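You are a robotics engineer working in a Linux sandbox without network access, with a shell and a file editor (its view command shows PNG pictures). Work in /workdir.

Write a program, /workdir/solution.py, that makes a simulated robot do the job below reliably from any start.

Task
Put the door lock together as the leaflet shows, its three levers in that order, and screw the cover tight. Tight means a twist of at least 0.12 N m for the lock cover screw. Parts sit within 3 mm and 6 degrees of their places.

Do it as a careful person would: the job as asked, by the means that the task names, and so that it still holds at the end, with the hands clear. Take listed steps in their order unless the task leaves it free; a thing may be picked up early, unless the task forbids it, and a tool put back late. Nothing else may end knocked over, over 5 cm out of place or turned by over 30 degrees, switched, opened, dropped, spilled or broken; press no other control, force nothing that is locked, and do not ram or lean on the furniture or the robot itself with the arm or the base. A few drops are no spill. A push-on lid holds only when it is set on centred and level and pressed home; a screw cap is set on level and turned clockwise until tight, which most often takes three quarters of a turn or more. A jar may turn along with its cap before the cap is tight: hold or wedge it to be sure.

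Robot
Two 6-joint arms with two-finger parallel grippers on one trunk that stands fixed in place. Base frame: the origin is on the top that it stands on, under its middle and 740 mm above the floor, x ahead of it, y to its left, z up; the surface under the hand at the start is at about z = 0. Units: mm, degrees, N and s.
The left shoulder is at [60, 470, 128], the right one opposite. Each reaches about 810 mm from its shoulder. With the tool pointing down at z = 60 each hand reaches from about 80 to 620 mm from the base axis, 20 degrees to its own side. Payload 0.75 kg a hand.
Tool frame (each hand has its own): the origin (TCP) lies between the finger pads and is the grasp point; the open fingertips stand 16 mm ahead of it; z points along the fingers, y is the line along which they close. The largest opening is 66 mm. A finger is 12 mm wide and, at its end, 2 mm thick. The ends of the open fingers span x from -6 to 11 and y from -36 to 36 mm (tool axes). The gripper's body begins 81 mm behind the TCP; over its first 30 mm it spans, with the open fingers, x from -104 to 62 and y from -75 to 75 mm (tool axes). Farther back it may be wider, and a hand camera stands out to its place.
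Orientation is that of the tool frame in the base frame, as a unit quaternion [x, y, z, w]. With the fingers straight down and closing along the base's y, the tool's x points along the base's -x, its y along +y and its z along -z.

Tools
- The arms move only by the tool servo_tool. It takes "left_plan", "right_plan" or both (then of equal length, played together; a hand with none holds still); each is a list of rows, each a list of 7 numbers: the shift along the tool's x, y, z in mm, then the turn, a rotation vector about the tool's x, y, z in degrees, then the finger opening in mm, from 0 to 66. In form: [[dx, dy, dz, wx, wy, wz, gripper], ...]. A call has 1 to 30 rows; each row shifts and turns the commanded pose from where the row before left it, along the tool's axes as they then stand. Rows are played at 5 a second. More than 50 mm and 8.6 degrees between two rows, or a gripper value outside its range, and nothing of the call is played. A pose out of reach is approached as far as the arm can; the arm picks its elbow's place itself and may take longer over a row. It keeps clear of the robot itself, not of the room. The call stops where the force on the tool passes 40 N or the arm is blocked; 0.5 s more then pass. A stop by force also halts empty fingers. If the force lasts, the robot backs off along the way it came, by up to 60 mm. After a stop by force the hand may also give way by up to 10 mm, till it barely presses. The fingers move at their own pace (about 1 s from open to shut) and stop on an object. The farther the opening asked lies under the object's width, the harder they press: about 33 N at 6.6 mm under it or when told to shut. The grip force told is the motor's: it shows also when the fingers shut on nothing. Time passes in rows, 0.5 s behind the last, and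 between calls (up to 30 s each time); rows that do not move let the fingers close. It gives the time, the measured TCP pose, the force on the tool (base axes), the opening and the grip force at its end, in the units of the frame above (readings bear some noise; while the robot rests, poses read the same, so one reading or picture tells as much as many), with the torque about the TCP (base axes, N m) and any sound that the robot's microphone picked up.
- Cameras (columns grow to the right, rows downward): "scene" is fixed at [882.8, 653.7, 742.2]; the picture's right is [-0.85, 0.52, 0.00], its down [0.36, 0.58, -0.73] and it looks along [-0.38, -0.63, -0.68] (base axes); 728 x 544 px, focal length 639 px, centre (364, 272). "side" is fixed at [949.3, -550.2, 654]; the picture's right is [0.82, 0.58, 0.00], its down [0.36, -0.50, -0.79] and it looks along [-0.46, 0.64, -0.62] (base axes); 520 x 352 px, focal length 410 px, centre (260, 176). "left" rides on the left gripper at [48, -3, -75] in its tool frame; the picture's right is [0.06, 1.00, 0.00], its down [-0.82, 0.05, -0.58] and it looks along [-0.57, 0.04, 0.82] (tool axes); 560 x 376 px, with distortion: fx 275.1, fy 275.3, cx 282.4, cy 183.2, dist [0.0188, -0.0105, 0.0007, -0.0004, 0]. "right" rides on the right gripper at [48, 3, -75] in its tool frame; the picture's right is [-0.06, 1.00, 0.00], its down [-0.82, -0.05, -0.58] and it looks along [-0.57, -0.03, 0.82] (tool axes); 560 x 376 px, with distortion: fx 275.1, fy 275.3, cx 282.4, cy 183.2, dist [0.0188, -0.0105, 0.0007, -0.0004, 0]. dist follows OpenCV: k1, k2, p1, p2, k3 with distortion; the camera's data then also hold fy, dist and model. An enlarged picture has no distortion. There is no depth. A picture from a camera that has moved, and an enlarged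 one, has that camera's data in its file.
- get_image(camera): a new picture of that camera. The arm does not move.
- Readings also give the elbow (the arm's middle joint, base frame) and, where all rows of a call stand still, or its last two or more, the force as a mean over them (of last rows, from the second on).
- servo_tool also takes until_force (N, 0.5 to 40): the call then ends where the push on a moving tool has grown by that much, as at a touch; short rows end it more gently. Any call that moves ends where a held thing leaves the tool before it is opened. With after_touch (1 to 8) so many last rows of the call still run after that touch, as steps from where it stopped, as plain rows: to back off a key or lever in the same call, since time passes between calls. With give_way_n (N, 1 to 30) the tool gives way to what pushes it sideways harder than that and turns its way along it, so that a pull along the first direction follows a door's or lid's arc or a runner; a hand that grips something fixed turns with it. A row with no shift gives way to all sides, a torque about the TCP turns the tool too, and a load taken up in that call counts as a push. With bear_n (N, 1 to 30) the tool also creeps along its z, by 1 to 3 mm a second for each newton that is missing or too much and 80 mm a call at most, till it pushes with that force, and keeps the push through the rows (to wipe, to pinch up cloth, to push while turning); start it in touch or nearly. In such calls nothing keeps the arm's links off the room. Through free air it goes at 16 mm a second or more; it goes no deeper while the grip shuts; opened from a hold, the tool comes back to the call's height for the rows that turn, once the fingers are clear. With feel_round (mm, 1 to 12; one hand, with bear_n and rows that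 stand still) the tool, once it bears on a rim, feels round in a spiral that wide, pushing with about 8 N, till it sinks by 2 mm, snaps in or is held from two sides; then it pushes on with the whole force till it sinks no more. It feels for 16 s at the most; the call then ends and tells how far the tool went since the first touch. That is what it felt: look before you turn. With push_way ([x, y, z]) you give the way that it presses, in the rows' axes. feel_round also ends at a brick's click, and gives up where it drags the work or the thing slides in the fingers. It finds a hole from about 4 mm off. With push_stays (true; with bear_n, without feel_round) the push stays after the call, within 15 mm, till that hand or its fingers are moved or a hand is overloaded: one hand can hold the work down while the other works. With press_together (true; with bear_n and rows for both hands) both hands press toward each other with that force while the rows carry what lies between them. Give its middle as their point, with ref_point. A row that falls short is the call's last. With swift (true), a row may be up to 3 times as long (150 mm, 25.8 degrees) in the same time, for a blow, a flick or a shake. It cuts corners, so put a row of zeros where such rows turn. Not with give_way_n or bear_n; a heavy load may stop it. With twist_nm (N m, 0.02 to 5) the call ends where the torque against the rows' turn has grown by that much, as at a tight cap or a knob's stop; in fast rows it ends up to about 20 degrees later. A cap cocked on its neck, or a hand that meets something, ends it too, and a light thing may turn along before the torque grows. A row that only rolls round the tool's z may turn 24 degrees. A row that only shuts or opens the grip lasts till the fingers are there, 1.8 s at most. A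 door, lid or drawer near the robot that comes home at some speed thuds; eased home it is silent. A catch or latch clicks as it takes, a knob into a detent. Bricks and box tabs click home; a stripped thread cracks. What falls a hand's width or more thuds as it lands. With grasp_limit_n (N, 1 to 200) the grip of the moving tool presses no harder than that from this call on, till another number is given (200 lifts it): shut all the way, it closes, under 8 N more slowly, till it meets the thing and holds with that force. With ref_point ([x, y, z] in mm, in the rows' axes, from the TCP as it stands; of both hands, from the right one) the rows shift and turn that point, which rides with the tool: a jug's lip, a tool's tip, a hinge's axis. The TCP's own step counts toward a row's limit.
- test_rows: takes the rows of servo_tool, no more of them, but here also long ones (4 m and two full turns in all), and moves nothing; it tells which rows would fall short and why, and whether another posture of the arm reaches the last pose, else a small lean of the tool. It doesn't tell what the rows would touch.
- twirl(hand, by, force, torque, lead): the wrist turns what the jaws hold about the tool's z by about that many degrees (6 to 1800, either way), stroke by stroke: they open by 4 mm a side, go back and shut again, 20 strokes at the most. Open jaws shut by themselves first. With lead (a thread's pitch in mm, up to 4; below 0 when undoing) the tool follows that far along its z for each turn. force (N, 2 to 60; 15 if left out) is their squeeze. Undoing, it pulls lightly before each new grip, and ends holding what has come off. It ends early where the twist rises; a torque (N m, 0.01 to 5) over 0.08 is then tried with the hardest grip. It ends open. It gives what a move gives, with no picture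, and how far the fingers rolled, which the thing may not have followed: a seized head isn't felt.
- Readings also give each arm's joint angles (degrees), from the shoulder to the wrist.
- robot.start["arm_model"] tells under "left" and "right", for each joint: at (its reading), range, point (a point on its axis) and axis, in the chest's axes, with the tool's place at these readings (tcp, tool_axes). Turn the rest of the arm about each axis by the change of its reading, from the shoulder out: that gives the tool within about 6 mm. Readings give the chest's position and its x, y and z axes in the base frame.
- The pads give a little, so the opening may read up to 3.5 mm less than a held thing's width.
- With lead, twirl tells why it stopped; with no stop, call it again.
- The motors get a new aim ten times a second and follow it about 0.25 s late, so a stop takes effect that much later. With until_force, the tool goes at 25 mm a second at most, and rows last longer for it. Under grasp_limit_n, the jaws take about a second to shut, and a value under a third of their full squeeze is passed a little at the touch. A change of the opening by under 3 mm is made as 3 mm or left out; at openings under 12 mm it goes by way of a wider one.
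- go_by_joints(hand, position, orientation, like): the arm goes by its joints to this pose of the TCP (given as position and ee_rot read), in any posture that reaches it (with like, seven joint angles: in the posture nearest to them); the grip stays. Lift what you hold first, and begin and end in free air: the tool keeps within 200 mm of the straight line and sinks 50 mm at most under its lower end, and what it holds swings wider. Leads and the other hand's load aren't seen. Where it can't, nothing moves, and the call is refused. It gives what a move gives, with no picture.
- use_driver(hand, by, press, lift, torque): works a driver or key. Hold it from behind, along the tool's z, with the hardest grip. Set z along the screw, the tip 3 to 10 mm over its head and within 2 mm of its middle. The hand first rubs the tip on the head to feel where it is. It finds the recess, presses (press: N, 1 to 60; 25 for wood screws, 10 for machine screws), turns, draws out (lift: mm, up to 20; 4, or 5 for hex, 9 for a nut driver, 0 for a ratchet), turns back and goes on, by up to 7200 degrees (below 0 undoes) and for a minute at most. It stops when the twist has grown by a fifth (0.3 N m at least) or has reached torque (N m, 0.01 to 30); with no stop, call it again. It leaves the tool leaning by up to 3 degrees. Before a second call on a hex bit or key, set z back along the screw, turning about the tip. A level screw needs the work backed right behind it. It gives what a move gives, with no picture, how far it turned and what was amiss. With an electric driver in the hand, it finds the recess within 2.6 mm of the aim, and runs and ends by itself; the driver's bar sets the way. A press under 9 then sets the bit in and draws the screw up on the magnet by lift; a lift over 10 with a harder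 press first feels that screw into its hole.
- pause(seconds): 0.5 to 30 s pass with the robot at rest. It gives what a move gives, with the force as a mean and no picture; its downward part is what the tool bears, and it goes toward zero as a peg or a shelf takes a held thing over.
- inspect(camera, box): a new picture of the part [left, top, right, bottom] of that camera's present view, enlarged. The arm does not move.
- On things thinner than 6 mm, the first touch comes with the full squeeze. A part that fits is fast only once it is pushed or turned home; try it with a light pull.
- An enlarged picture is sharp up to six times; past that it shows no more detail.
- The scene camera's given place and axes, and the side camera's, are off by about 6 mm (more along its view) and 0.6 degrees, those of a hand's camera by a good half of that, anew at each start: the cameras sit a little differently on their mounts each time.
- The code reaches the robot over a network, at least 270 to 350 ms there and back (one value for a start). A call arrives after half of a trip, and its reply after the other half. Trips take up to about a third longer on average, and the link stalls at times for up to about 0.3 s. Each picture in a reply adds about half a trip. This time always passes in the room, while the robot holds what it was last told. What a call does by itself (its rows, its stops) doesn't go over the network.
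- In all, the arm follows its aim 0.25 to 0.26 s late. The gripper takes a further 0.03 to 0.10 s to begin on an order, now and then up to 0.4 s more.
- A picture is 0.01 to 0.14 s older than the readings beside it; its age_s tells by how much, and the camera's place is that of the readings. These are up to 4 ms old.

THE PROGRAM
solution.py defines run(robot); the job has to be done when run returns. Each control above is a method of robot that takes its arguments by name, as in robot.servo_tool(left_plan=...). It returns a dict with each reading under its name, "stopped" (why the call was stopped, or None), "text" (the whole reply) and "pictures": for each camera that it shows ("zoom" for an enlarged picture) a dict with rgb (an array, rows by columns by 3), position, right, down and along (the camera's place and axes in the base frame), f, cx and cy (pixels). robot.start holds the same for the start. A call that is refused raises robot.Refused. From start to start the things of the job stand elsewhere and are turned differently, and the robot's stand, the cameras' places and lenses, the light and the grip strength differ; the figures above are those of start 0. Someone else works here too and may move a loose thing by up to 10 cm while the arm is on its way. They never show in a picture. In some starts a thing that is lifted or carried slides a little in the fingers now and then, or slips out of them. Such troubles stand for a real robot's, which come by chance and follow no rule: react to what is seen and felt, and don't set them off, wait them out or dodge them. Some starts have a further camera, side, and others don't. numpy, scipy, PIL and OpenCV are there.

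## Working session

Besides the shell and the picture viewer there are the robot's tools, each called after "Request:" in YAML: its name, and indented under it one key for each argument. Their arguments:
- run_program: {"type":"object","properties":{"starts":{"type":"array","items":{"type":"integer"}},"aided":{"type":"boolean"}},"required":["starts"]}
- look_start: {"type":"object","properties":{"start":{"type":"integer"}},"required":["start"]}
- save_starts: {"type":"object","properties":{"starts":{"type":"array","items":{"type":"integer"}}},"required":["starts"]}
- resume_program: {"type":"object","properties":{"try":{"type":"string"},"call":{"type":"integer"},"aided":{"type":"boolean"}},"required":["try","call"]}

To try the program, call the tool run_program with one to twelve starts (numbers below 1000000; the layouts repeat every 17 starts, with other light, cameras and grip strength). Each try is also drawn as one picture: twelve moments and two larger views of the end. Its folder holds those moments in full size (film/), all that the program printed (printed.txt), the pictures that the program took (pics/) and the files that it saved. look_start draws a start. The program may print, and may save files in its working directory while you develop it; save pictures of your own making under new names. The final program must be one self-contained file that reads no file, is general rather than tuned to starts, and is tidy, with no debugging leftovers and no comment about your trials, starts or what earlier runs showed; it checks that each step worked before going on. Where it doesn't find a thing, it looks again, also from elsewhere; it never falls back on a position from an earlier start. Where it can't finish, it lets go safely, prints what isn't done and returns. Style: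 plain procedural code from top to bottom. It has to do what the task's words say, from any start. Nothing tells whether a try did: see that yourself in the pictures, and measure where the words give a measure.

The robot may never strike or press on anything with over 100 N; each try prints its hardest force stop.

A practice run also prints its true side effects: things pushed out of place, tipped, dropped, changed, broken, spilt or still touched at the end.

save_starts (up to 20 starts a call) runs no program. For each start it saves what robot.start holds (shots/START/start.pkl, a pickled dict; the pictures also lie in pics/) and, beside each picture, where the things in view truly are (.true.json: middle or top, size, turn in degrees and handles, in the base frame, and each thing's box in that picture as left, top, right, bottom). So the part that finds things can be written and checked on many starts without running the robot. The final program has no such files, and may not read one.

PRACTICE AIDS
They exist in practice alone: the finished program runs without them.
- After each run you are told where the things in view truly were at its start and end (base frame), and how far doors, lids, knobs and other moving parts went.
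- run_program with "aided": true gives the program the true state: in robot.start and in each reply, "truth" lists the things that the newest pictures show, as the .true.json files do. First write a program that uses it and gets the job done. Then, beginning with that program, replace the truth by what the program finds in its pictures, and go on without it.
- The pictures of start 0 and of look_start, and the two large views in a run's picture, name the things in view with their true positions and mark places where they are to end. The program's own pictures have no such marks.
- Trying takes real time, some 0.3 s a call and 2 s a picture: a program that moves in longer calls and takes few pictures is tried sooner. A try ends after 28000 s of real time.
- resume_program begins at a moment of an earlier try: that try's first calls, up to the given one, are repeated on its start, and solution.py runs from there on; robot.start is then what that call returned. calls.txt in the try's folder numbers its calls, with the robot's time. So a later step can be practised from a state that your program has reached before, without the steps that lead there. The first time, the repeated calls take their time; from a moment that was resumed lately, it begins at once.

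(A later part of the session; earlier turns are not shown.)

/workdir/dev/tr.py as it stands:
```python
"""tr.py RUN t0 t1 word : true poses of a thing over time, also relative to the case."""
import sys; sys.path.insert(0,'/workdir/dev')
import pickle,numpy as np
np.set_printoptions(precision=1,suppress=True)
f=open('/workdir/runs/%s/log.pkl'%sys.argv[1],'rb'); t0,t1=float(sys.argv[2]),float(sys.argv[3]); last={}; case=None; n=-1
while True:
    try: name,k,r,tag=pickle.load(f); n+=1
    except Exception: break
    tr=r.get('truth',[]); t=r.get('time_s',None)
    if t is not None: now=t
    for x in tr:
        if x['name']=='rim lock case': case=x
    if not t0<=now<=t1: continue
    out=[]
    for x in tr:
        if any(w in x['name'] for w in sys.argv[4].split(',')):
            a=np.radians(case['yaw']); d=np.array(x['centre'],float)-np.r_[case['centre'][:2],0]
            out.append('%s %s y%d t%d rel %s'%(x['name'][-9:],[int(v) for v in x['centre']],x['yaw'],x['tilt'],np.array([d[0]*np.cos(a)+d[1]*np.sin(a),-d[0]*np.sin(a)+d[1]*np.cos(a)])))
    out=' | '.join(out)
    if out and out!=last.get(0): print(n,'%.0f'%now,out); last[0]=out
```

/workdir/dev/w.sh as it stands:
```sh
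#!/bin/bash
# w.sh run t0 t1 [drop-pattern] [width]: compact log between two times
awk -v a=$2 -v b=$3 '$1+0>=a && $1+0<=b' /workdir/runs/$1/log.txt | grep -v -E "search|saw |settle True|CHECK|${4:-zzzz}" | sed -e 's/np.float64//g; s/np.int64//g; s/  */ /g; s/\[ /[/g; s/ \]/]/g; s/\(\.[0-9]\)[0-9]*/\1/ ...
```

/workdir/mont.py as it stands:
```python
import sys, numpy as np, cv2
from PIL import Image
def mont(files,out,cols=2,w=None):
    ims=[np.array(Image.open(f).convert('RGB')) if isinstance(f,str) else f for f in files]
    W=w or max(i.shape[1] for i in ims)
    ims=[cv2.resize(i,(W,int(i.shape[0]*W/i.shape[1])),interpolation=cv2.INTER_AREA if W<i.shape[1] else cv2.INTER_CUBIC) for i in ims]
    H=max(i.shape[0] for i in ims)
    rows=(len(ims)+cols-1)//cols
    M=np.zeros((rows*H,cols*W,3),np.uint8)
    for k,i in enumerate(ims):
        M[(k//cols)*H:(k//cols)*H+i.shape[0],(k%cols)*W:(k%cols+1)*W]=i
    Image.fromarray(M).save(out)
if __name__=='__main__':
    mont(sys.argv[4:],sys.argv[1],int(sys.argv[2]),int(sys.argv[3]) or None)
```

```bash
cd /workdir; dev/w.sh 034_start177 1103 1260 | grep -v "saw\|#.*True" | cut -c1-200 | head -60; python dev/tr.py 034_start177 1160 1260 "case,follower" | cut -c1-150
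```

```text
1103 REVIEW first screw True [0.1 0 -4.7 -0 0.5 -0]
1103 ==== 10 fitting the second screw real 1928
1111 best_grip left second screw 5.1 w 9 18 lean 29 [0 -0.5 11.3]
1111 best_grip left second screw 5.1 w 9 18 lean 29 [0 -0.5 11.3]
1141 grasp left [600.6 307.6 12.4] F [3.4 -2.7 6.5] M [0 0 0] w 7.8 32.9 None
1143 seat_plan second screw cost 1.8 drop 0 lean 48
1153 #283 cover scene False share 0.4 len 1046
1153 #284 second screw scene False share 0 len 0
1153 at seat second screw [-1.7 0.1 19.3 -0.5 0.9 -0.7] ('TRUE', [-2, -0.4, 19], 'tilt', 0)
1158 #294 second screw scene False share 0 len 0
1158 #298 second screw right False share 0.4 len 112
1158 at seat second screw [3.8 1.6 8.8 0.2 -0.1 -0.7] ('TRUE', [2.8, 1.9, 9], 'tilt', 1)
1171 !! send the left arm was stopped: stopped in row 2 (left hand): the held thing left the tool; the commanded pose is now the m
1171 !! send the left arm was stopped: stopped in row 2 (left hand): the held thing left the tool; the commanded pose is now the m
1171 !! play the left arm was stopped: stopped in row 2 (left hand): the held thing left the tool; the commanded pose is now the m
1171 !! sink the left arm was stopped: stopped in row 2 (left hand): the held thing left the tool; the commanded pose is now the m
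1171 !! bring_in the left arm was stopped: stopped in row 2 (left hand): the held thing left the tool; the commanded pose is now t
1171 !! fit_part the left arm was stopped: stopped in row 2 (left hand): the held thing left the tool; the commanded pose is now t
1171 !! fit_screw the left arm was stopped: stopped in row 2 (left hand): the held thing left the tool; the commanded pose is now 
1176 LOCATE second screw [320.1 136.8 43.3]
1205 stroke 220 w 8 z 49.2 [([402, 120, 44], 41, 0), ([318, 143, 48], -162, 0)] ([370, 126, 25], 174, 0)
1225 stroke 220 w 7.8 z 46.5 [([402, 120, 44], 41, 0), ([318, 143, 47], -10, 0)] ([370, 126, 25], 174, 0)
1245 stroke 220 w 7.8 z 46.9 [([402, 120, 44], 41, 0), ([318, 143, 47], 137, 0)] ([370, 126, 25], 174, 0)
1257 stroke 220 w 8 z 48.4 [([401, 121, 44], 40, 0), ([317, 146, 47], -75, 0)] ([369, 127, 25], 173, 0)
737 1164 lock case [373, 122, 25] y176 t0 rel [ 0. -0.] |  follower [371, 120, 36] y43 t0 rel [1.9 2.1]
761 1205 lock case [370, 126, 25] y174 t0 rel [ 0. -0.] |  follower [368, 124, 36] y46 t0 rel [1.8 2.2]
791 1257 lock case [369, 127, 25] y173 t0 rel [ 0. -0.] |  follower [367, 125, 36] y45 t0 rel [1.7 2.2]
```

```bash
cd /workdir; python dev/tr.py 034_start181 575 625 "case,follower" | cut -c1-150;  dev/w.sh 034_start181 549 625 | grep -v "saw\|#.*True" | cut -c1-200 | head -40; dev/w.sh 034_start177 590 790 | grep -v "saw\|#.*True" | cut -c1-150 | head -60
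```

```text
377 576 lock case [460, -26, 25] y0 t0 rel [0. 0.] |  follower [463, -24, 36] y46 t0 rel [3. 2.]
389 590 lock case [461, -26, 25] y0 t0 rel [0. 0.] |  follower [463, -24, 36] y46 t0 rel [2. 2.]
390 593 lock case [451, 6, 25] y18 t0 rel [0. 0.] |  follower [453, 8, 36] y64 t0 rel [2.5 1.3]
392 596 lock case [444, 23, 25] y29 t0 rel [0. 0.] |  follower [445, 26, 36] y75 t0 rel [2.3 2.1]
394 598 lock case [436, 32, 25] y40 t0 rel [0. 0.] |  follower [437, 35, 36] y96 t0 rel [2.7 1.7]
396 601 lock case [431, 34, 25] y45 t0 rel [0. 0.] |  follower [431, 38, 36] y102 t0 rel [2.8 2.8]
398 604 lock case [426, 34, 25] y52 t0 rel [0. 0.] |  follower [425, 38, 36] y108 t0 rel [2.5 3.3]
400 607 lock case [419, 34, 25] y61 t0 rel [0. 0.] |  follower [418, 37, 36] y117 t0 rel [2.1 2.3]
402 610 lock case [409, 31, 25] y74 t0 rel [0. 0.] |  follower [407, 34, 36] y130 t0 rel [2.3 2.7]
404 614 lock case [384, 53, 25] y97 t0 rel [ 0. -0.] |  follower [382, 55, 36] y153 t0 rel [2.2 1.7]
406 616 lock case [380, 64, 25] y101 t0 rel [ 0. -0.] |  follower [377, 65, 36] y157 t0 rel [1.6 2.8]
408 619 lock case [378, 68, 25] y100 t0 rel [ 0. -0.] |  follower [376, 69, 36] y156 t0 rel [1.3 1.8]
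410 621 lock case [378, 68, 25] y100 t0 rel [ 0. -0.] |  follower [375, 69, 36] y156 t0 rel [1.5 2.8]
549 REVIEW copper lever True [0.1 0.4 0.7 -0.6 0.8 -1.1]
549 ==== 8 fitting the cover real 751
549 best_grip left case 2.6 w 3 18 lean 20 [31.3 45.5 36.2]
549 best_grip right case 5.5 w 3 18 lean 40 [62.5 -45.5 34.6]
567 DRAG left case [461.2 -28.5 0.3] -> [371.2 55.4 90.3] 17
590 grasp left [492 18.1 37.2] F [3.1 -3.9 -0.2] M [0 -0 -0] w 2.9 33.1 None
592 drag step [-25.3 39.1 17.6] case [450.3 4 18] F [8.6 -10.5 -0.6]
595 drag step [-18 19.6 11.9] case [444.2 20.9 30.3] F [6.7 -8.2 0.1]
598 drag step [-17.8 9.7 11.6] case [436.7 30.5 41.5] F [2.9 -3.8 0.2]
601 drag step [-11.5 1.2 14.4] case [437.9 33.8 54.5] F [-1.7 4.7 1.5]
604 drag step [-11.5 -1.6 14.5] case [432.3 34.6 60.4] F [-1.8 8.5 2.6]
607 drag step [-14.8 -3.9 13.9] case [422.6 33.4 66.1] F [0.1 7.1 3.5]
610 drag step [-21.3 -10 16.7] case [410.5 30.5 77.9] F [-1.3 6.7 4.1]
613 drag step [-38.5 4.3 15.2] case [379.4 43.7 89.3] F [4.8 -10.6 5.5]
616 drag step [-5.7 8.5 -6.7] case [373.1 52.1 90.7] F [5.7 -10.6 1.8]
618 drag step [-1.2 5.4 -9.8] case [371.9 57.6 91.6] F [4.3 -10.8 6.]
624 DRAGGED [376.2 65.8 100.4]
624 best_grip left case 0.9 w 3 12 lean 10 [71.5 31.2 33.1]
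624 best_grip right case 5.8 w 3 12 lean 30 [-26.5 45.5 33.9]
624 DRAG left case [376.7 64.9 100.3] -> [346.7 88.9 118.3] 3
590 REVIEW copper lever True [0.2 0.3 1.6 -1.1 0.1 -0.9]
590 ==== 8 fitting the cover real 857
590 best_grip left case 4.1 w 3 18 lean 20 [55.6 -45.5 33.4]
590 best_grip right case 1.8 w 3 12 lean 10 [-58.6 45.5 36]
590 DRAG right case [350.2 -6.1 87.3] -> [370.2 65.8 177.3] 17
616 grasp right [302.1 -61.9 36.4] F [1.3 0. 3.4] M [-0 0 -0] w 2.9 32.8 None
618 drag step [37.9 14. 12.2] case [375.3 16.9 99.4] F [-8. -10.9 -1.]
621 drag step [35.3 -0.5 12.2] case [396.4 22.8 111.6] F [-7.7 -7.1 1.5]
624 drag step [33.5 -2.4 12.1] case [414.2 23.2 123.8] F [-9.2 -3.6 -3.]
627 drag step [22.3 -5 10.8] case [422.3 17.8 134.8] F [1.1 7.1 -2.7]
630 drag step [10 -2.3 11.4] case [418.6 12.5 145.7] F [2.8 6.3 -0.6]
633 drag step [6.4 3 12.7] case [416.3 12.4 152.8] F [2.6 2.1 -4.2]
636 drag step [0.4 1.3 7.5] case [417.2 14 152.3] F [5. 3.4 0.1]
638 drag step [-0 1.7 6.8] case [417.2 15.2 152.5] F [8.3 4. -1.2]
641 drag step [-6.9 4.8 6.5] case [408.9 18.8 153.9] F [4.8 2.8 -1.4]
641 #138 case scene False share 0.1 len 6473
641 #139 case side False share 0.2 len 2045
641 #140 case right False share 0.1 len 1714
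648 #141 case right False share 0.2 len 1967
648 !! drag_case the case is not where it was
648 !! fit_part the case is not where it was
648 LOCATE case [408.9 18.8 0]
660 ENTER #142 case left [383.1 0.6 0.1 179.4 0]
660 best_grip left case 5 w 3 18 lean 20 [71.5 -28.6 36.2]
660 best_grip right case 1.6 w 3 18 lean 10 [28.7 45.5 33.1]
674 DRAG right case [383.1 0.6 179.4] -> [413.1 72.6 -174.5] 6
695 grasp right [355.8 -45.2 34.5] F [-2.4 -4.5 -0.5] M [-0.1 -0 0] w 2.9 32.5 None
697 drag step [10.7 28.8 -1.5] case [396.6 28.2 178] F [-6.4 -12.3 1.8]
699 drag step [13.4 15.2 7.8] case [404.1 47.1 -174.4] F [-7. -11.9 1.4]
702 drag step [9.1 24.8 0.1] case [413.2 72.1 -174.4] F [-7.1 -13.5 1.6]
708 DRAGGED [413 71.4 -174.1]
708 best_grip left case 1.1 w 3 18 lean 10 [71.5 -28.7 33.1]
708 best_grip right case 1.3 w 3 12 lean 20 [71.5 -2.3 33.4]
719 DRAG left case [413 72 -174.2] -> [403 72 -174.2] 1
732 grasp left [339.4 92.6 35.5] F [3.8 -4.1 0.4] M [0.2 0.1 -0] w 2.9 33 None
734 drag step [-2.6 1 0.8] case [410.9 73.9 -173.4] F [8. -5.5 -0.4]
736 drag step [-0.6 -0 0] case [410.3 73.7 -173.5] F [8.9 -3. 1.1]
738 drag step [-0.4 0.2 -0.] case [410 74.2 -173.5] F [9.9 -3.6 3.]
741 drag step [-2.1 0.5 -0.2] case [407.7 74.2 -173.8] F [12. -3.7 4.4]
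746 DRAGGED [407.4 74.3 -173.8]
746 best_grip left case 1.4 w 3 12 lean 10 [29.3 -45.5 36]
746 best_grip right case 4.3 w 3 12 lean 20 [71.5 27.6 33.4]
746 DRAG left case [407.7 74.4 -173.8] -> [387.7 122.4 -179.8] 4
769 grasp left [373.8 116.7 35.9] F [-1.6 4.1 -0.1] M [-0.1 -0 -0] w 2.9 33.3 None
771 drag step [-19 29.8 -7.1] case [383.1 100.4 179] F [7. -11.2 -3.2]
774 drag step [-2.2 13.9 -0.9] case [379.3 114.4 178.1] F [1.6 -10.7 -5.9]
776 drag step [0 1 2] case [380.2 115.5 179.2] F [0.5 -11. -4.]
779 drag step [0.9 3.1 2.4] case [381.3 119 179.5] F [-9.7 -4.1 1.7]
781 drag step [0.5 0.3 3.3] case [382.1 119.3 -179.9] F [-12.8 -2.9 3.8]
787 DRAGGED [379.1 116.4 178]
787 #173 tool board scene False share 0.2 len 2908
```

```bash
cd /workdir; ls; wc -l src/*.py; cat solution.py; cat dev/load.py; cat dev/ed.py
```

```text
__pycache__
case_ba.pkl
dev
leaf.py
m1.png
m2.png
m3.png
mont.py
pics
plotlay.py
runs
shots
solution.py
src
src_028
src_029
src_033
start0
    93 src/10_geometry.py
   103 src/20_solids.py
   201 src/30_models.py
   171 src/40_fit.py
   130 src/45_search.py
   147 src/50_belief.py
   145 src/60_arm.py
   169 src/70_look.py
   128 src/72_find.py
   140 src/75_paths.py
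   104 src/78_locate.py
   149 src/80_grips.py
   116 src/82_pick.py
   118 src/83_regrasp.py
   133 src/84_seat.py
   132 src/86_case.py
   113 src/88_drive.py
   183 src/90_run.py
  2475 total
import sys,os; sys.path.insert(0,'/workdir/dev')
from x import *
def run(robot):
    if int(os.getcwd().split('start')[-1]) in (170,173,176,182): del robot.start['pictures']['side']
    go(robot)
"""Development only: runs the source pieces in one namespace."""
import glob,sys,os
sys.path.insert(0,'/workdir/dev'); sys.path.insert(0,'/workdir')
for _f in sorted(glob.glob('/workdir/'+os.environ.get('SRC','src')+'/*.py')): exec(compile(open(_f).read(),_f,'exec'))
from PIL import Image
from mont import mont
import rec
np.set_printoptions(precision=2,suppress=True,linewidth=170)
def draw(view,items,k=1,others=(),im=None,crop=None):
    im=cv2.resize(view['rgb'],None,fx=k,fy=k,interpolation=cv2.INTER_CUBIC) if im is None else im
    allp=[]
    for n,(m,T) in enumerate(items):
        s=showing(m,T,view,others); px=(project(view,apply(T,m['points'][s]))+.5)*k-.5; allp.append(px)
        for p in px: cv2.circle(im,(int(p[0]*16),int(p[1]*16)),10,[(255,0,0),(0,255,0),(0,255,255),(255,0,255)][n%4],-1,cv2.LINE_AA,4)
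    if crop and len(np.vstack(allp)):
        p=np.vstack(allp); c=(p.min(0)+p.max(0))/2; s=max((p.max(0)-p.min(0))*[1,1.33])/2+crop
        im=cv2.getRectSubPix(im,(int(2*s),int(1.5*s)),tuple(map(float,c)))
    return im
def ortho(view,T,z,xr,yr,k,grid=10):
    xs=np.arange(xr[0],xr[1],1/k); ys=np.arange(yr[1],yr[0],-1/k); X,Y=np.meshgrid(xs,ys)
    px=project(view,apply(T,np.stack([X,Y,0*X+z],-1))).astype(np.float32)
    im=cv2.remap(view['rgb'],px[...,0],px[...,1],cv2.INTER_CUBIC)
    im=(255*(im/255.)**.7).astype(np.uint8)
    for x in np.arange(np.ceil(xr[0]/grid)*grid,xr[1],grid):
        cv2.putText(im,'%d'%x,(int((x-xr[0])*k)-8,12),0,.4,(255,0,0),1)
        for y in np.arange(np.ceil(yr[0]/grid)*grid,yr[1],grid):
            cv2.drawMarker(im,(int(round((x-xr[0])*k)),int(round((yr[1]-y)*k))),(255,0,0),0,5,1)
    for y in np.arange(np.ceil(yr[0]/grid)*grid,yr[1],grid): cv2.putText(im,'%d'%y,(0,int((yr[1]-y)*k)+4),0,.4,(255,0,0),1)
    return im
def truth_pose(t): return shift(t['centre'][0],t['centre'][1],0)@rz(t['yaw'])
def sub(p,a,b):
    p='/workdir/'+p; s=open(p).read(); assert s.count(a)==1,(p,a,s.count(a)); open(p,'w').write(s.replace(a,b))
def block(p,a,b,new):
    p='/workdir/'+p; s=open(p).read(); i=s.index(a); j=s.index(b,i+1) if b else len(s); open(p,'w').write(s[:i]+new+s[j:])
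def fn(p,name,new):
    """Replace a top-level function."""
    import re
    p='/workdir/'+p; s=open(p).read(); i=s.index('def %s('%name); m=re.search(r'\n\n\n+(?=\S)',s[i:]); j=i+m.start() if m else len(s)
    if new.strip(): open(p,'w').write(s[:i]+new.strip('\n')+(s[j:] if m else '\n'))
    else: open(p,'w').write(s[:i]+(s[i+m.end():] if m else ''))
```

```bash
cd /workdir; cat src/10_geometry.py src/20_solids.py src/30_models.py
```

```text
import contextlib
import functools
import itertools

import cv2
import numpy as np
from numpy.linalg import inv, norm
from scipy import ndimage
from scipy.spatial import ConvexHull, distance
from scipy.spatial.transform import Rotation

# ---------------------------------------------------------------- frames (mm, degrees)


def frame(R=None, p=(0, 0, 0)):
    T = np.eye(4)
    T[:3, 3] = p
    if R is not None:
        T[:3, :3] = R
    return T


def turn(vector):
    return frame(cv2.Rodrigues(np.radians(np.asarray(vector, float)))[0])


def turn_of(T):
    return Rotation.from_matrix(T[:3, :3]).as_rotvec(degrees=True)


def shift(x, y, z):
    return frame(None, (x, y, z))


def rx(a):
    return turn((a, 0, 0))


def ry(a):
    return turn((0, a, 0))


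def rz(a):
    return turn((0, 0, a))


def apply(T, points):
    return np.asarray(points, float) @ T[:3, :3].T + T[:3, 3]


def unit(v):
    v = np.asarray(v, float)
    return v / np.maximum(norm(v, axis=-1, keepdims=True), 1e-12)


def wrap(a):
    return (a + 180) % 360 - 180


def heading(v):
    return np.degrees(np.arctan2(v[1], v[0]))


def angle(a, b):
    return np.degrees(np.arccos(np.clip(unit(a) @ unit(b), -1, 1)))


def nudged(T, step):
    """T shifted by step[:3] and turned about its own origin by step[3:], both in the outer axes."""
    return frame(turn(step[3:])[:3, :3] @ T[:3, :3], T[:3, 3] + step[:3])


def gap(A, B):
    """The step that nudges A into B."""
    return np.r_[B[:3, 3] - A[:3, 3], turn_of(B[:3, :3] @ A[:3, :3].T)]


def near(A, B, mm, degrees):
    step = gap(A, B)
    return norm(step[:3]) <= mm and norm(step[3:]) <= degrees


def swing(a, b):
    """The least turn that takes direction a into direction b."""
    axis = np.cross(unit(a), unit(b))
    if norm(axis) < 1e-9:
        axis = np.cross(unit(a), (0.6, 0.8, 0.01))
    return turn(unit(axis) * angle(a, b))


DOWN = ry(180)
UP = np.array([0.0, 0.0, 1.0])

# ---------------------------------------------------------------- shapes as convex solids and their edges


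def prism(outline, z0, z1):
    return np.array([(x, y, z) for z in (z0, z1) for x, y in outline], float)


def box(x0, x1, y0, y1, z0, z1):
    return prism([(x0, y0), (x1, y0), (x1, y1), (x0, y1)], z0, z1)


def circle(x, y, r, n=24):
    return [(x + r * np.cos(a), y + r * np.sin(a)) for a in np.arange(n) * 2 * np.pi / n]


def lathe(x, y, *rings, n=24):
    """A convex round body from (radius, height) pairs."""
    return np.array([(*p, z) for r, z in rings for p in circle(x, y, r, n)])


def rod(x, y, r, z0, z1):
    return lathe(x, y, (r, z0), (r, z1))


def rim(outline, z, facing=1):
    """The outline of a hole or mark on a level face."""
    return np.array([(x, y, z) for x, y in outline], float), UP * facing


def planes_of(points):
    equations = ConvexHull(points).equations
    return equations[np.unique(equations.round(4), axis=0, return_index=True)[1]]


def depth_in(solids, points):
    """How deep each point lies in the union of the solids; below zero outside."""
    return np.max([-(points @ s[:, :3].T + s[:, 3]).max(-1) for s in solids], axis=0)


def shape(bodies, rims=(), spacing=1.5):
    """Solids, and samples along every edge that can show in a picture."""
    corners = np.vstack(list(bodies) + [points for points, _ in rims])
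    lines, base = [], 0
    for body in bodies:
        hull = ConvexHull(body)
        for i, neighbours in enumerate(hull.neighbors):
            for k, j in enumerate(neighbours):
                a, b = hull.equations[i, :3], hull.equations[j, :3]
                if i < j and a @ b < 0.9998:
                    lines.append((*(np.delete(hull.simplices[i], k) + base), a, b, True))
        base += len(body)
    for points, facing in rims:
        lines += [(base + i, base + (i + 1) % len(points), facing, facing, False) for i in range(len(points))]
        base += len(points)
    samples = []
    for i, j, a, b, solid in lines:
        n = max(1, round(norm(corners[j] - corners[i]) / spacing))
        samples += [(i, j, (k + 0.5) / n, a, b, solid) for k in range(n)]
    i, j, part, a, b, solid = (np.array(column) for column in zip(*samples))
    along = corners[j] - corners[i]
    points = corners[i] + along * part[:, None]
    weight = norm(along, axis=1) / np.maximum(1, np.round(norm(along, axis=1) / spacing))
    solids = [planes_of(body) for body in bodies]
    around = np.radians(np.arange(16) * 22.5 + 11)[:, None, None]
    probes = points + 0.1 * (np.cos(around) * a + np.sin(around) * np.cross(unit(along), a))
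    filled = sum(depth_in(solids, ring) > 0 for ring in probes)
    smooth = solid & ((a * b).sum(1) > 0.85)
    keep = ~solid | (smooth & (filled <= 8)) | (~smooth & (filled != 8) & (filled < 15))
    edges = dict(points=points, along=unit(along), a=a, b=b, smooth=smooth, weight=weight, i=i, j=j, part=part)
    balls = [(body.mean(0), norm(body - body.mean(0), axis=1).max()) for body in bodies]
    return dict({key: value[keep] for key, value in edges.items()}, solids=solids, balls=balls, corners=corners,
                bodies=bodies, boxes=[(body.min(0), body.max(0)) for body in bodies], skin=np.vstack([points[keep], corners]))


def apart(one, one_pose, two, two_pose, far=30.0):
    """The gap between two placed models, below zero where they overlap, and no more than far."""
    relative = inv(one_pose) @ two_pose
    for model, other, T in ((one, two, relative), (two, one, inv(relative))):
        points = apply(T, other["skin"])
        low, high = model["corners"].min(0), model["corners"].max(0)
        points = points[((points > low - max(far, 0)) & (points < high + max(far, 0))).all(1)]
        for planes, (low, high) in zip(model["solids"], model["boxes"]) if len(points) else ():
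            close = points[((points > low - max(far, 0)) & (points < high + max(far, 0))).all(1)]
            if len(close):
                far = min(far, (close @ planes[:, :3].T + planes[:, 3]).max(1).min())
    return far


def hidden(model, points, eye, grown=-0.06):
    """Which points the model hides from the eye; all in the model's frame."""
    rays = eye - points
    lengths = np.maximum((rays * rays).sum(1), 1e-9)
    out = np.zeros(len(points), bool)
    for planes, (middle, radius) in zip(model["solids"], model["balls"]):
        t = np.clip(((middle - points) * rays).sum(1) / lengths, 0, 1)
        close = np.flatnonzero(~out & (norm(points + t[:, None] * rays - middle, axis=1) < radius + max(grown, 0)))
        if len(close):
            rate = rays[close] @ planes[:, :3].T
            rate[np.abs(rate) < 1e-9] = 1e-9
            t = (grown - points[close] @ planes[:, :3].T - planes[:, 3]) / rate
            out[close] = np.where(rate < 0, t, 0).max(1).clip(0) < np.where(rate > 0, t, 1).min(1).clip(None, 1)
    return out

# ---------------------------------------------------------------- the things of the job

FLOOR, WALL, PITCH = 28.0, 43.6, 3.385
SCREW_HOLES = [(-32, 2), (54, -12)]
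PINS = [(-52, 2), (20, -26)]
BODY = box(-108, 59, -75, 75, -160, -97)


def mirrored(half):
    return half + [(x, -y) for x, y in half[::-1]]


def oblong(x0, x1, y0, y1):
    return [(x0, y0), (x1, y0), (x1, y1), (x0, y1)]


def case_shape():
    bodies = [box(-95, 95, -70, 70, 3.9, 23.5), box(-73, 73, -47, 47, 23.5, FLOOR), rod(2, 2, 10.5, FLOOR, 32.6),
              lathe(5.5, 15.5, (1.55, FLOOR), (1.55, 36.3), (0.95, 37.8)), box(52.1, 56.1, 20, 34, FLOOR, 40.3)]
    bodies += [box(*plan, FLOOR, WALL) for plan in ((-73, 73, -47, -44), (-73, 73, 44, 47), (70, 73, -47, 47),
                                                    (-73, -70, 35.9, 47), (-73, -70, -14.2, 18.2), (-73, -70, -47, -37.9))]
    bodies += [box(8, 15.2, y, y + 3, FLOOR, 32.5) for y in (19.5, 31.5)]
    bodies += [box(30, 46, y, y + 2, FLOOR, 33.5) for y in (19.3, 32.9)]
    bodies += [rod(x, y, 5.7, FLOOR, 43.8) for x, y in SCREW_HOLES]
    bodies += [lathe(x, y, (2.45, FLOOR), (2.45, 47.6), (1.3, 50)) for x, y in PINS]
    return shape(bodies, [rim(circle(x, y, 2.1), 43.8) for x, y in SCREW_HOLES] + [rim(circle(2, 2, 7.3), 32.6)])


def latch_shape():
    head = np.array([(x, y, z) for y in (-8, 8) for x, z in ((-54, 0), (-26, 0), (-26, 12.2), (-42.8, 12.2), (-54, 2.1))])
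    return shape([head, box(-27, 49, -4.05, 4.05, 0, 9.3), box(48, 54, -18, 5, 0, 9)], spacing=1)


def bolt_shape():
    return shape([box(-58, -30.5, -10.9, 10.9, 0, 12.5), box(-31.5, 58, -11.05, 11.05, 0, 3),
                  lathe(4.1, 0, (1.8, 1), (1.8, 12.8), (0.95, 15))], [rim(oblong(30, 49, -2.9, 2.9), 3)], spacing=1)


def lever_shape(gate):
    nose = [(25 + 8.1 * np.cos(a), 8.1 * np.sin(a)) for a in np.radians([90, 60, 30, 1])]
    outline = mirrored([(-33, 6.4), (-31.9, 9), (-29.3, 10.1), (5.1, 10.1)] + nose)
    sides = [[(-20.15, 4.35 * s), (-13.85, 4.35 * s), (-13.85, gate + 2 * s), (-4.15, gate + 2 * s), (-4.15, 4.35 * s),
              (2.15, 4.35 * s)][::s] for s in (1, -1)]
    marks = [rim(mark, z, facing) for mark in (sides[0] + sides[1], circle(25, 0, 2.85)) for z, facing in ((3, 1), (0, -1))]
    return shape([prism(outline, 0, 3)], marks, spacing=1)


def follower_shape():
    arms = mirrored([(16, 1.5), (15.2, 2.1), (6, 4.2), (-6, 4.2), (-15.2, 2.1), (-16, 1.5)])
    square = oblong(-3.85, 3.85, -3.85, 3.85)
    return shape([rod(0, 0, 8.05, 5.1, 15.2), rod(0, 0, 7.05, 0, 6), prism(arms, 5.4, 10.25)],
                 [rim(square, 15.2), rim(square, 0, -1)], spacing=0.7)


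def spring_shape(turns=8, radius=4.25, wire=0.65):
    """A cylinder as an obstacle, and the outline of the coiled wire as edges."""
    model = shape([apply(ry(90), rod(0, 0, 5, -14, 14))])
    part = np.linspace(-0.5, 0.5, int(turns * 24))
    phase = 2 * np.pi * turns * part
    out = np.column_stack([0 * phase, np.cos(phase), np.sin(phase)])
    line = out * radius + np.outer(part, (turns * PITCH, 0, 0))
    along = unit(np.gradient(line, axis=0))
    around = [np.concatenate([np.cos(a) * out + np.sin(a) * np.cross(along, out) for a in np.radians(np.arange(12) * 30 + k)])
              for k in (0, -15, 15)]
    count = len(around[0])
    return dict(model, points=np.tile(line, (12, 1)) + wire * around[0], along=np.tile(along, (12, 1)), a=around[1],
                b=around[2], smooth=np.ones(count, bool), weight=np.full(count, 1.1), balls=[], run=np.tile(line[:, 0], 12),
                clarity=0.72)


def cover_shape():
    outline = [(x * a, y * b) for x, y in ((73, 44.1), (72.1, 46.2), (70.1, 47.1)) for a in (1, -1) for b in (1, -1)]
    holes = [rim(circle(x, y, 2.83), 2.4) for x, y in SCREW_HOLES + PINS]
    model = shape([prism(outline, 0, 2.4), rod(2, 2, 11.1, 1, 14)], holes + [rim(circle(2, 2, 5.95), 14)])
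    return dict(model, weight=model["weight"] * np.where(model["i"] < len(np.vstack(model["bodies"])), 1, 2.5))


def screw_shape():
    return shape([lathe(0, 0, (4.5, 9.9), (4.5, 13), (3.5, 14)), lathe(0, 0, (1.5, 0), (2.3, 1.15), (2.3, 10.4))],
                 [rim(circle(0, 0, 2.95), 14)], spacing=0.5)


def oval(r):
    around = np.array(circle(0, 0, 1, 28))
    return np.sign(around) * np.abs(around) ** 0.75 * (r, 0.935 * r)


def driver_shape():
    grip = [(13.3, 54.7), (16.6, 64.6), (17.2, 76), (17.2, 88), (15.7, 91), (12, 93.3), (6, 94.6), (1, 95)]
    bodies = [np.array([(x, y, z) for r, z in rings for x, y in oval(r)])
              for rings in (grip, [(12.8, 43.7), (14.1, 45.2), (13.3, 54.7)])]
    return shape(bodies + [lathe(0, 0, (0.6, 0), (3, 5), (3, 45))], [rim(oval(17.3), 87.5)], spacing=1)


def board_shape(bodies, rims):
    """Both boards have one outline, so what stands on them counts for more."""
    model = shape([box(-105, 105, -135, 135, 0, 9)] + bodies, rims, spacing=2)
    return dict(model, weight=model["weight"] * np.where(model["i"] < 8, 0.6, 1.6))


def parts_board_shape():
    bodies = [rod(55, -30, 12, 1, 13.5)] + [box(-66, -40, y - 3, y + 3, 1, 17) for y in (-15, -60, -105)]
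    bodies += [box(x - 4, x + 4, 33.3, 46.7, 1, 17) for x in (-45, 45)]
    bodies += [box(45, 65, y, y + 7, 1, 11) for y in (-107, -90)]
    return board_shape(bodies, [rim(circle(55, -30, 7.5), 13.5)])


def tool_board_shape():
    bodies = [box(-85, 5, 60, 90, 1, 25), box(35, 85, 50, 100, 1, 45)]
    bodies += [box(x - 4, x + 4, -95, -25, 1, 17) for x in (-50, 50)]
    return board_shape(bodies, [rim(circle(x, 75, 2.8), 25) for x in (-65, -15)])


def leaflet_shape():
    """A stand whose sloping front is all that shows plainly; its ends tell where it is along the bench."""
    model = shape([np.array([(x, y, z) for x in (-210, 210) for y, z in ((-96, 0), (96, 0), (53.5, 265))], float)], spacing=4)
    front = (model["a"][:, 1] < -0.5) | (model["b"][:, 1] < -0.5)
    return dict(model, weight=model["weight"] * np.where(front, 3 - 2 * np.abs(model["along"][:, 0]), 0.01))


@functools.cache
def fingers(width):
    """Both fingers in the frame between their tips."""
    w = width / 2
    finger = np.array([(x, w + y, 0) for x in (-5, 5) for y in (0, 1.62)]
                      + [(x, w + y, -46) for x in (-21.5, 14) for y in (4.62, 22.6)])
    model = shape([finger, finger * (1, -1, 1)], spacing=0.6)
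    low = model["points"][:, 2] > -41
    model.update({key: model[key][low] for key in ("points", "along", "a", "b", "smooth", "weight")})
    return model


@functools.cache
def gripper(width):
    """The fingers, their roots, the space that the body behind them may take, and its camera."""
    w = width / 2
    root = np.array([(x, w + y, -46) for x in (-21.5, 14) for y in (4.62, 22.6)]
                    + [(x, w + y, -97) for x in (-42, 26) for y in (4, 42)])
    return shape(fingers(width)["bodies"] + [root, root * (1, -1, 1), BODY, box(34, 62, -22, 22, -100, -82)], spacing=2.5)


@functools.cache
def silhouette(width, own):
    """What a hand hides from its own camera, or from another."""
    body = [] if own else [box(-45, 30, -75, 75, -160, -97), box(-108, 62, -20, 20, -160, -90)]
    return dict(shape(gripper(width)["bodies"][:4] + body, spacing=20), margin=0.5)


FURNITURE = ["case", "parts board", "tool board", "leaflet"]
LEVERS = ["brass lever", "blued lever", "copper lever"]
GATES = (0, 2.2, -2.2)
SCREWS = ["first screw", "second screw"]
MODELS = {"case": case_shape(), "latch": latch_shape(), "follower": follower_shape(), "spring": spring_shape(),
          "dead bolt": bolt_shape(), "cover": cover_shape(), "driver": driver_shape(), "leaflet": leaflet_shape(),
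          "parts board": parts_board_shape(), "tool board": tool_board_shape(),
          **dict(zip(LEVERS, map(lever_shape, GATES))), **dict.fromkeys(SCREWS, screw_shape())}
LONG_COIL = spring_shape(13)
MIDDLES = {name: (model["corners"].min(0) + model["corners"].max(0)) / 2 for name, model in MODELS.items()}
SIZES = {name: norm(model["corners"] - MIDDLES[name], axis=1).max() for name, model in MODELS.items()}


def dots(xs, ys, z):
    return np.array([(x, y, z) for x in np.atleast_1d(xs) for y in np.atleast_1d(ys)], float)


def fence(x, y, z):
    return np.vstack([dots(np.linspace(-x, x, 5), (-y, y), z), dots((-x, x), np.linspace(-y, y, 5)[1:-1], z)])


BOARD_PAINT = [("wood", np.vstack([fence(96, 126, 9), fence(50, 65, 9)])), ("grey", fence(117, 147, 0))]
PAINT = {
    "case": [("wood", fence(86, 61, 23.5)), ("grey", fence(58, 34, FLOOR))],
    "parts board": BOARD_PAINT, "tool board": BOARD_PAINT,
    "leaflet": [("grey", dots(np.linspace(-190, 190, 5), -110, 0))],
    "driver": [("brass", dots((-4, 4), (-4, 4), 92)), ("grey", dots((-4, 4), (-4, 4), 70)), ("brass", dots((-4, 4), 0, 47))],
    "cover": [("brass", dots((-4, 8), (-4, 8), 14)), ("grey", fence(64, 38, 2.4))],
    "latch": [("brass", dots(np.arange(-45, 52, 8), 0, 6)), ("not brass", dots((-15, 10, 35), (-16, 16), 5))],
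    "dead bolt": [("brass", dots((-52, -37), (-6, 0, 6), 8)), ("grey", dots((-14, -4, 14, 24, 54), (-6, 6), 3))],
    "follower": [("brass", np.vstack([dots((-11, -5, 5, 11), 0, 8), dots(0, (-5, 5), 8)])), ("not brass", fence(21, 19, 8))],
    "spring": [("steel", dots((-10, -5, 0, 5, 10), 0, 0))],
    **dict.fromkeys(SCREWS, [("steel", np.vstack([dots(0, 0, z) for z in (1, 3, 5, 7, 9)] + [dots((-2, 2), (-2, 2), 12)]))]),
    **{name: [(colour, np.vstack([dots((-28, -24, 7, 12, 17), (-4, 4), 1.5), dots((-11, -7), (-7, 7, -gate or 5), 1.5)])),
              ("not " + colour, np.vstack([dots((-20, 0, 20), (-17, 17), 1.5), dots((-11, -7), gate, 1.5)]))]
       for name, colour, gate in zip(LEVERS, ("brass", "blue", "copper"), GATES)}}


def tilts(rolls, pitches=(0,)):
    return [ry(pitch) @ rx(roll) for roll in rolls for pitch in pitches]


# The likely and the less likely ways in which a thing may lie.
ATTITUDES = {
    "latch": (tilts([0]), tilts(range(0, 360, 45), (-12, 0, 12))),
    "dead bolt": (tilts([0]), tilts((0, 22, -22, 45, -45, 90, -90, 180), (-12, 0, 12))),
    "follower": (tilts([0, 180]), tilts(range(0, 360, 30), (0, 25, 50, 80))),
    "spring": (tilts(range(0, 360, 90)), tilts(range(0, 360, 90), (20, 45, 90))),
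    "cover": (tilts([0]), tilts((-9, 0, 9), (-9, 0, 9))),
    **dict.fromkeys(SCREWS, (tilts([76, 180]), tilts((0, 30, 55, 100, 125, 150)))),
    **dict.fromkeys(LEVERS, (tilts([0]), tilts(range(0, 360, 45), (-14, 0, 14)))),
    "driver": ([rx(98) @ rz(spin) for spin in (0, 90)], tilts((70, 85, 110, 125, 180))),
    **dict.fromkeys(FURNITURE, (tilts([0]),))}
```

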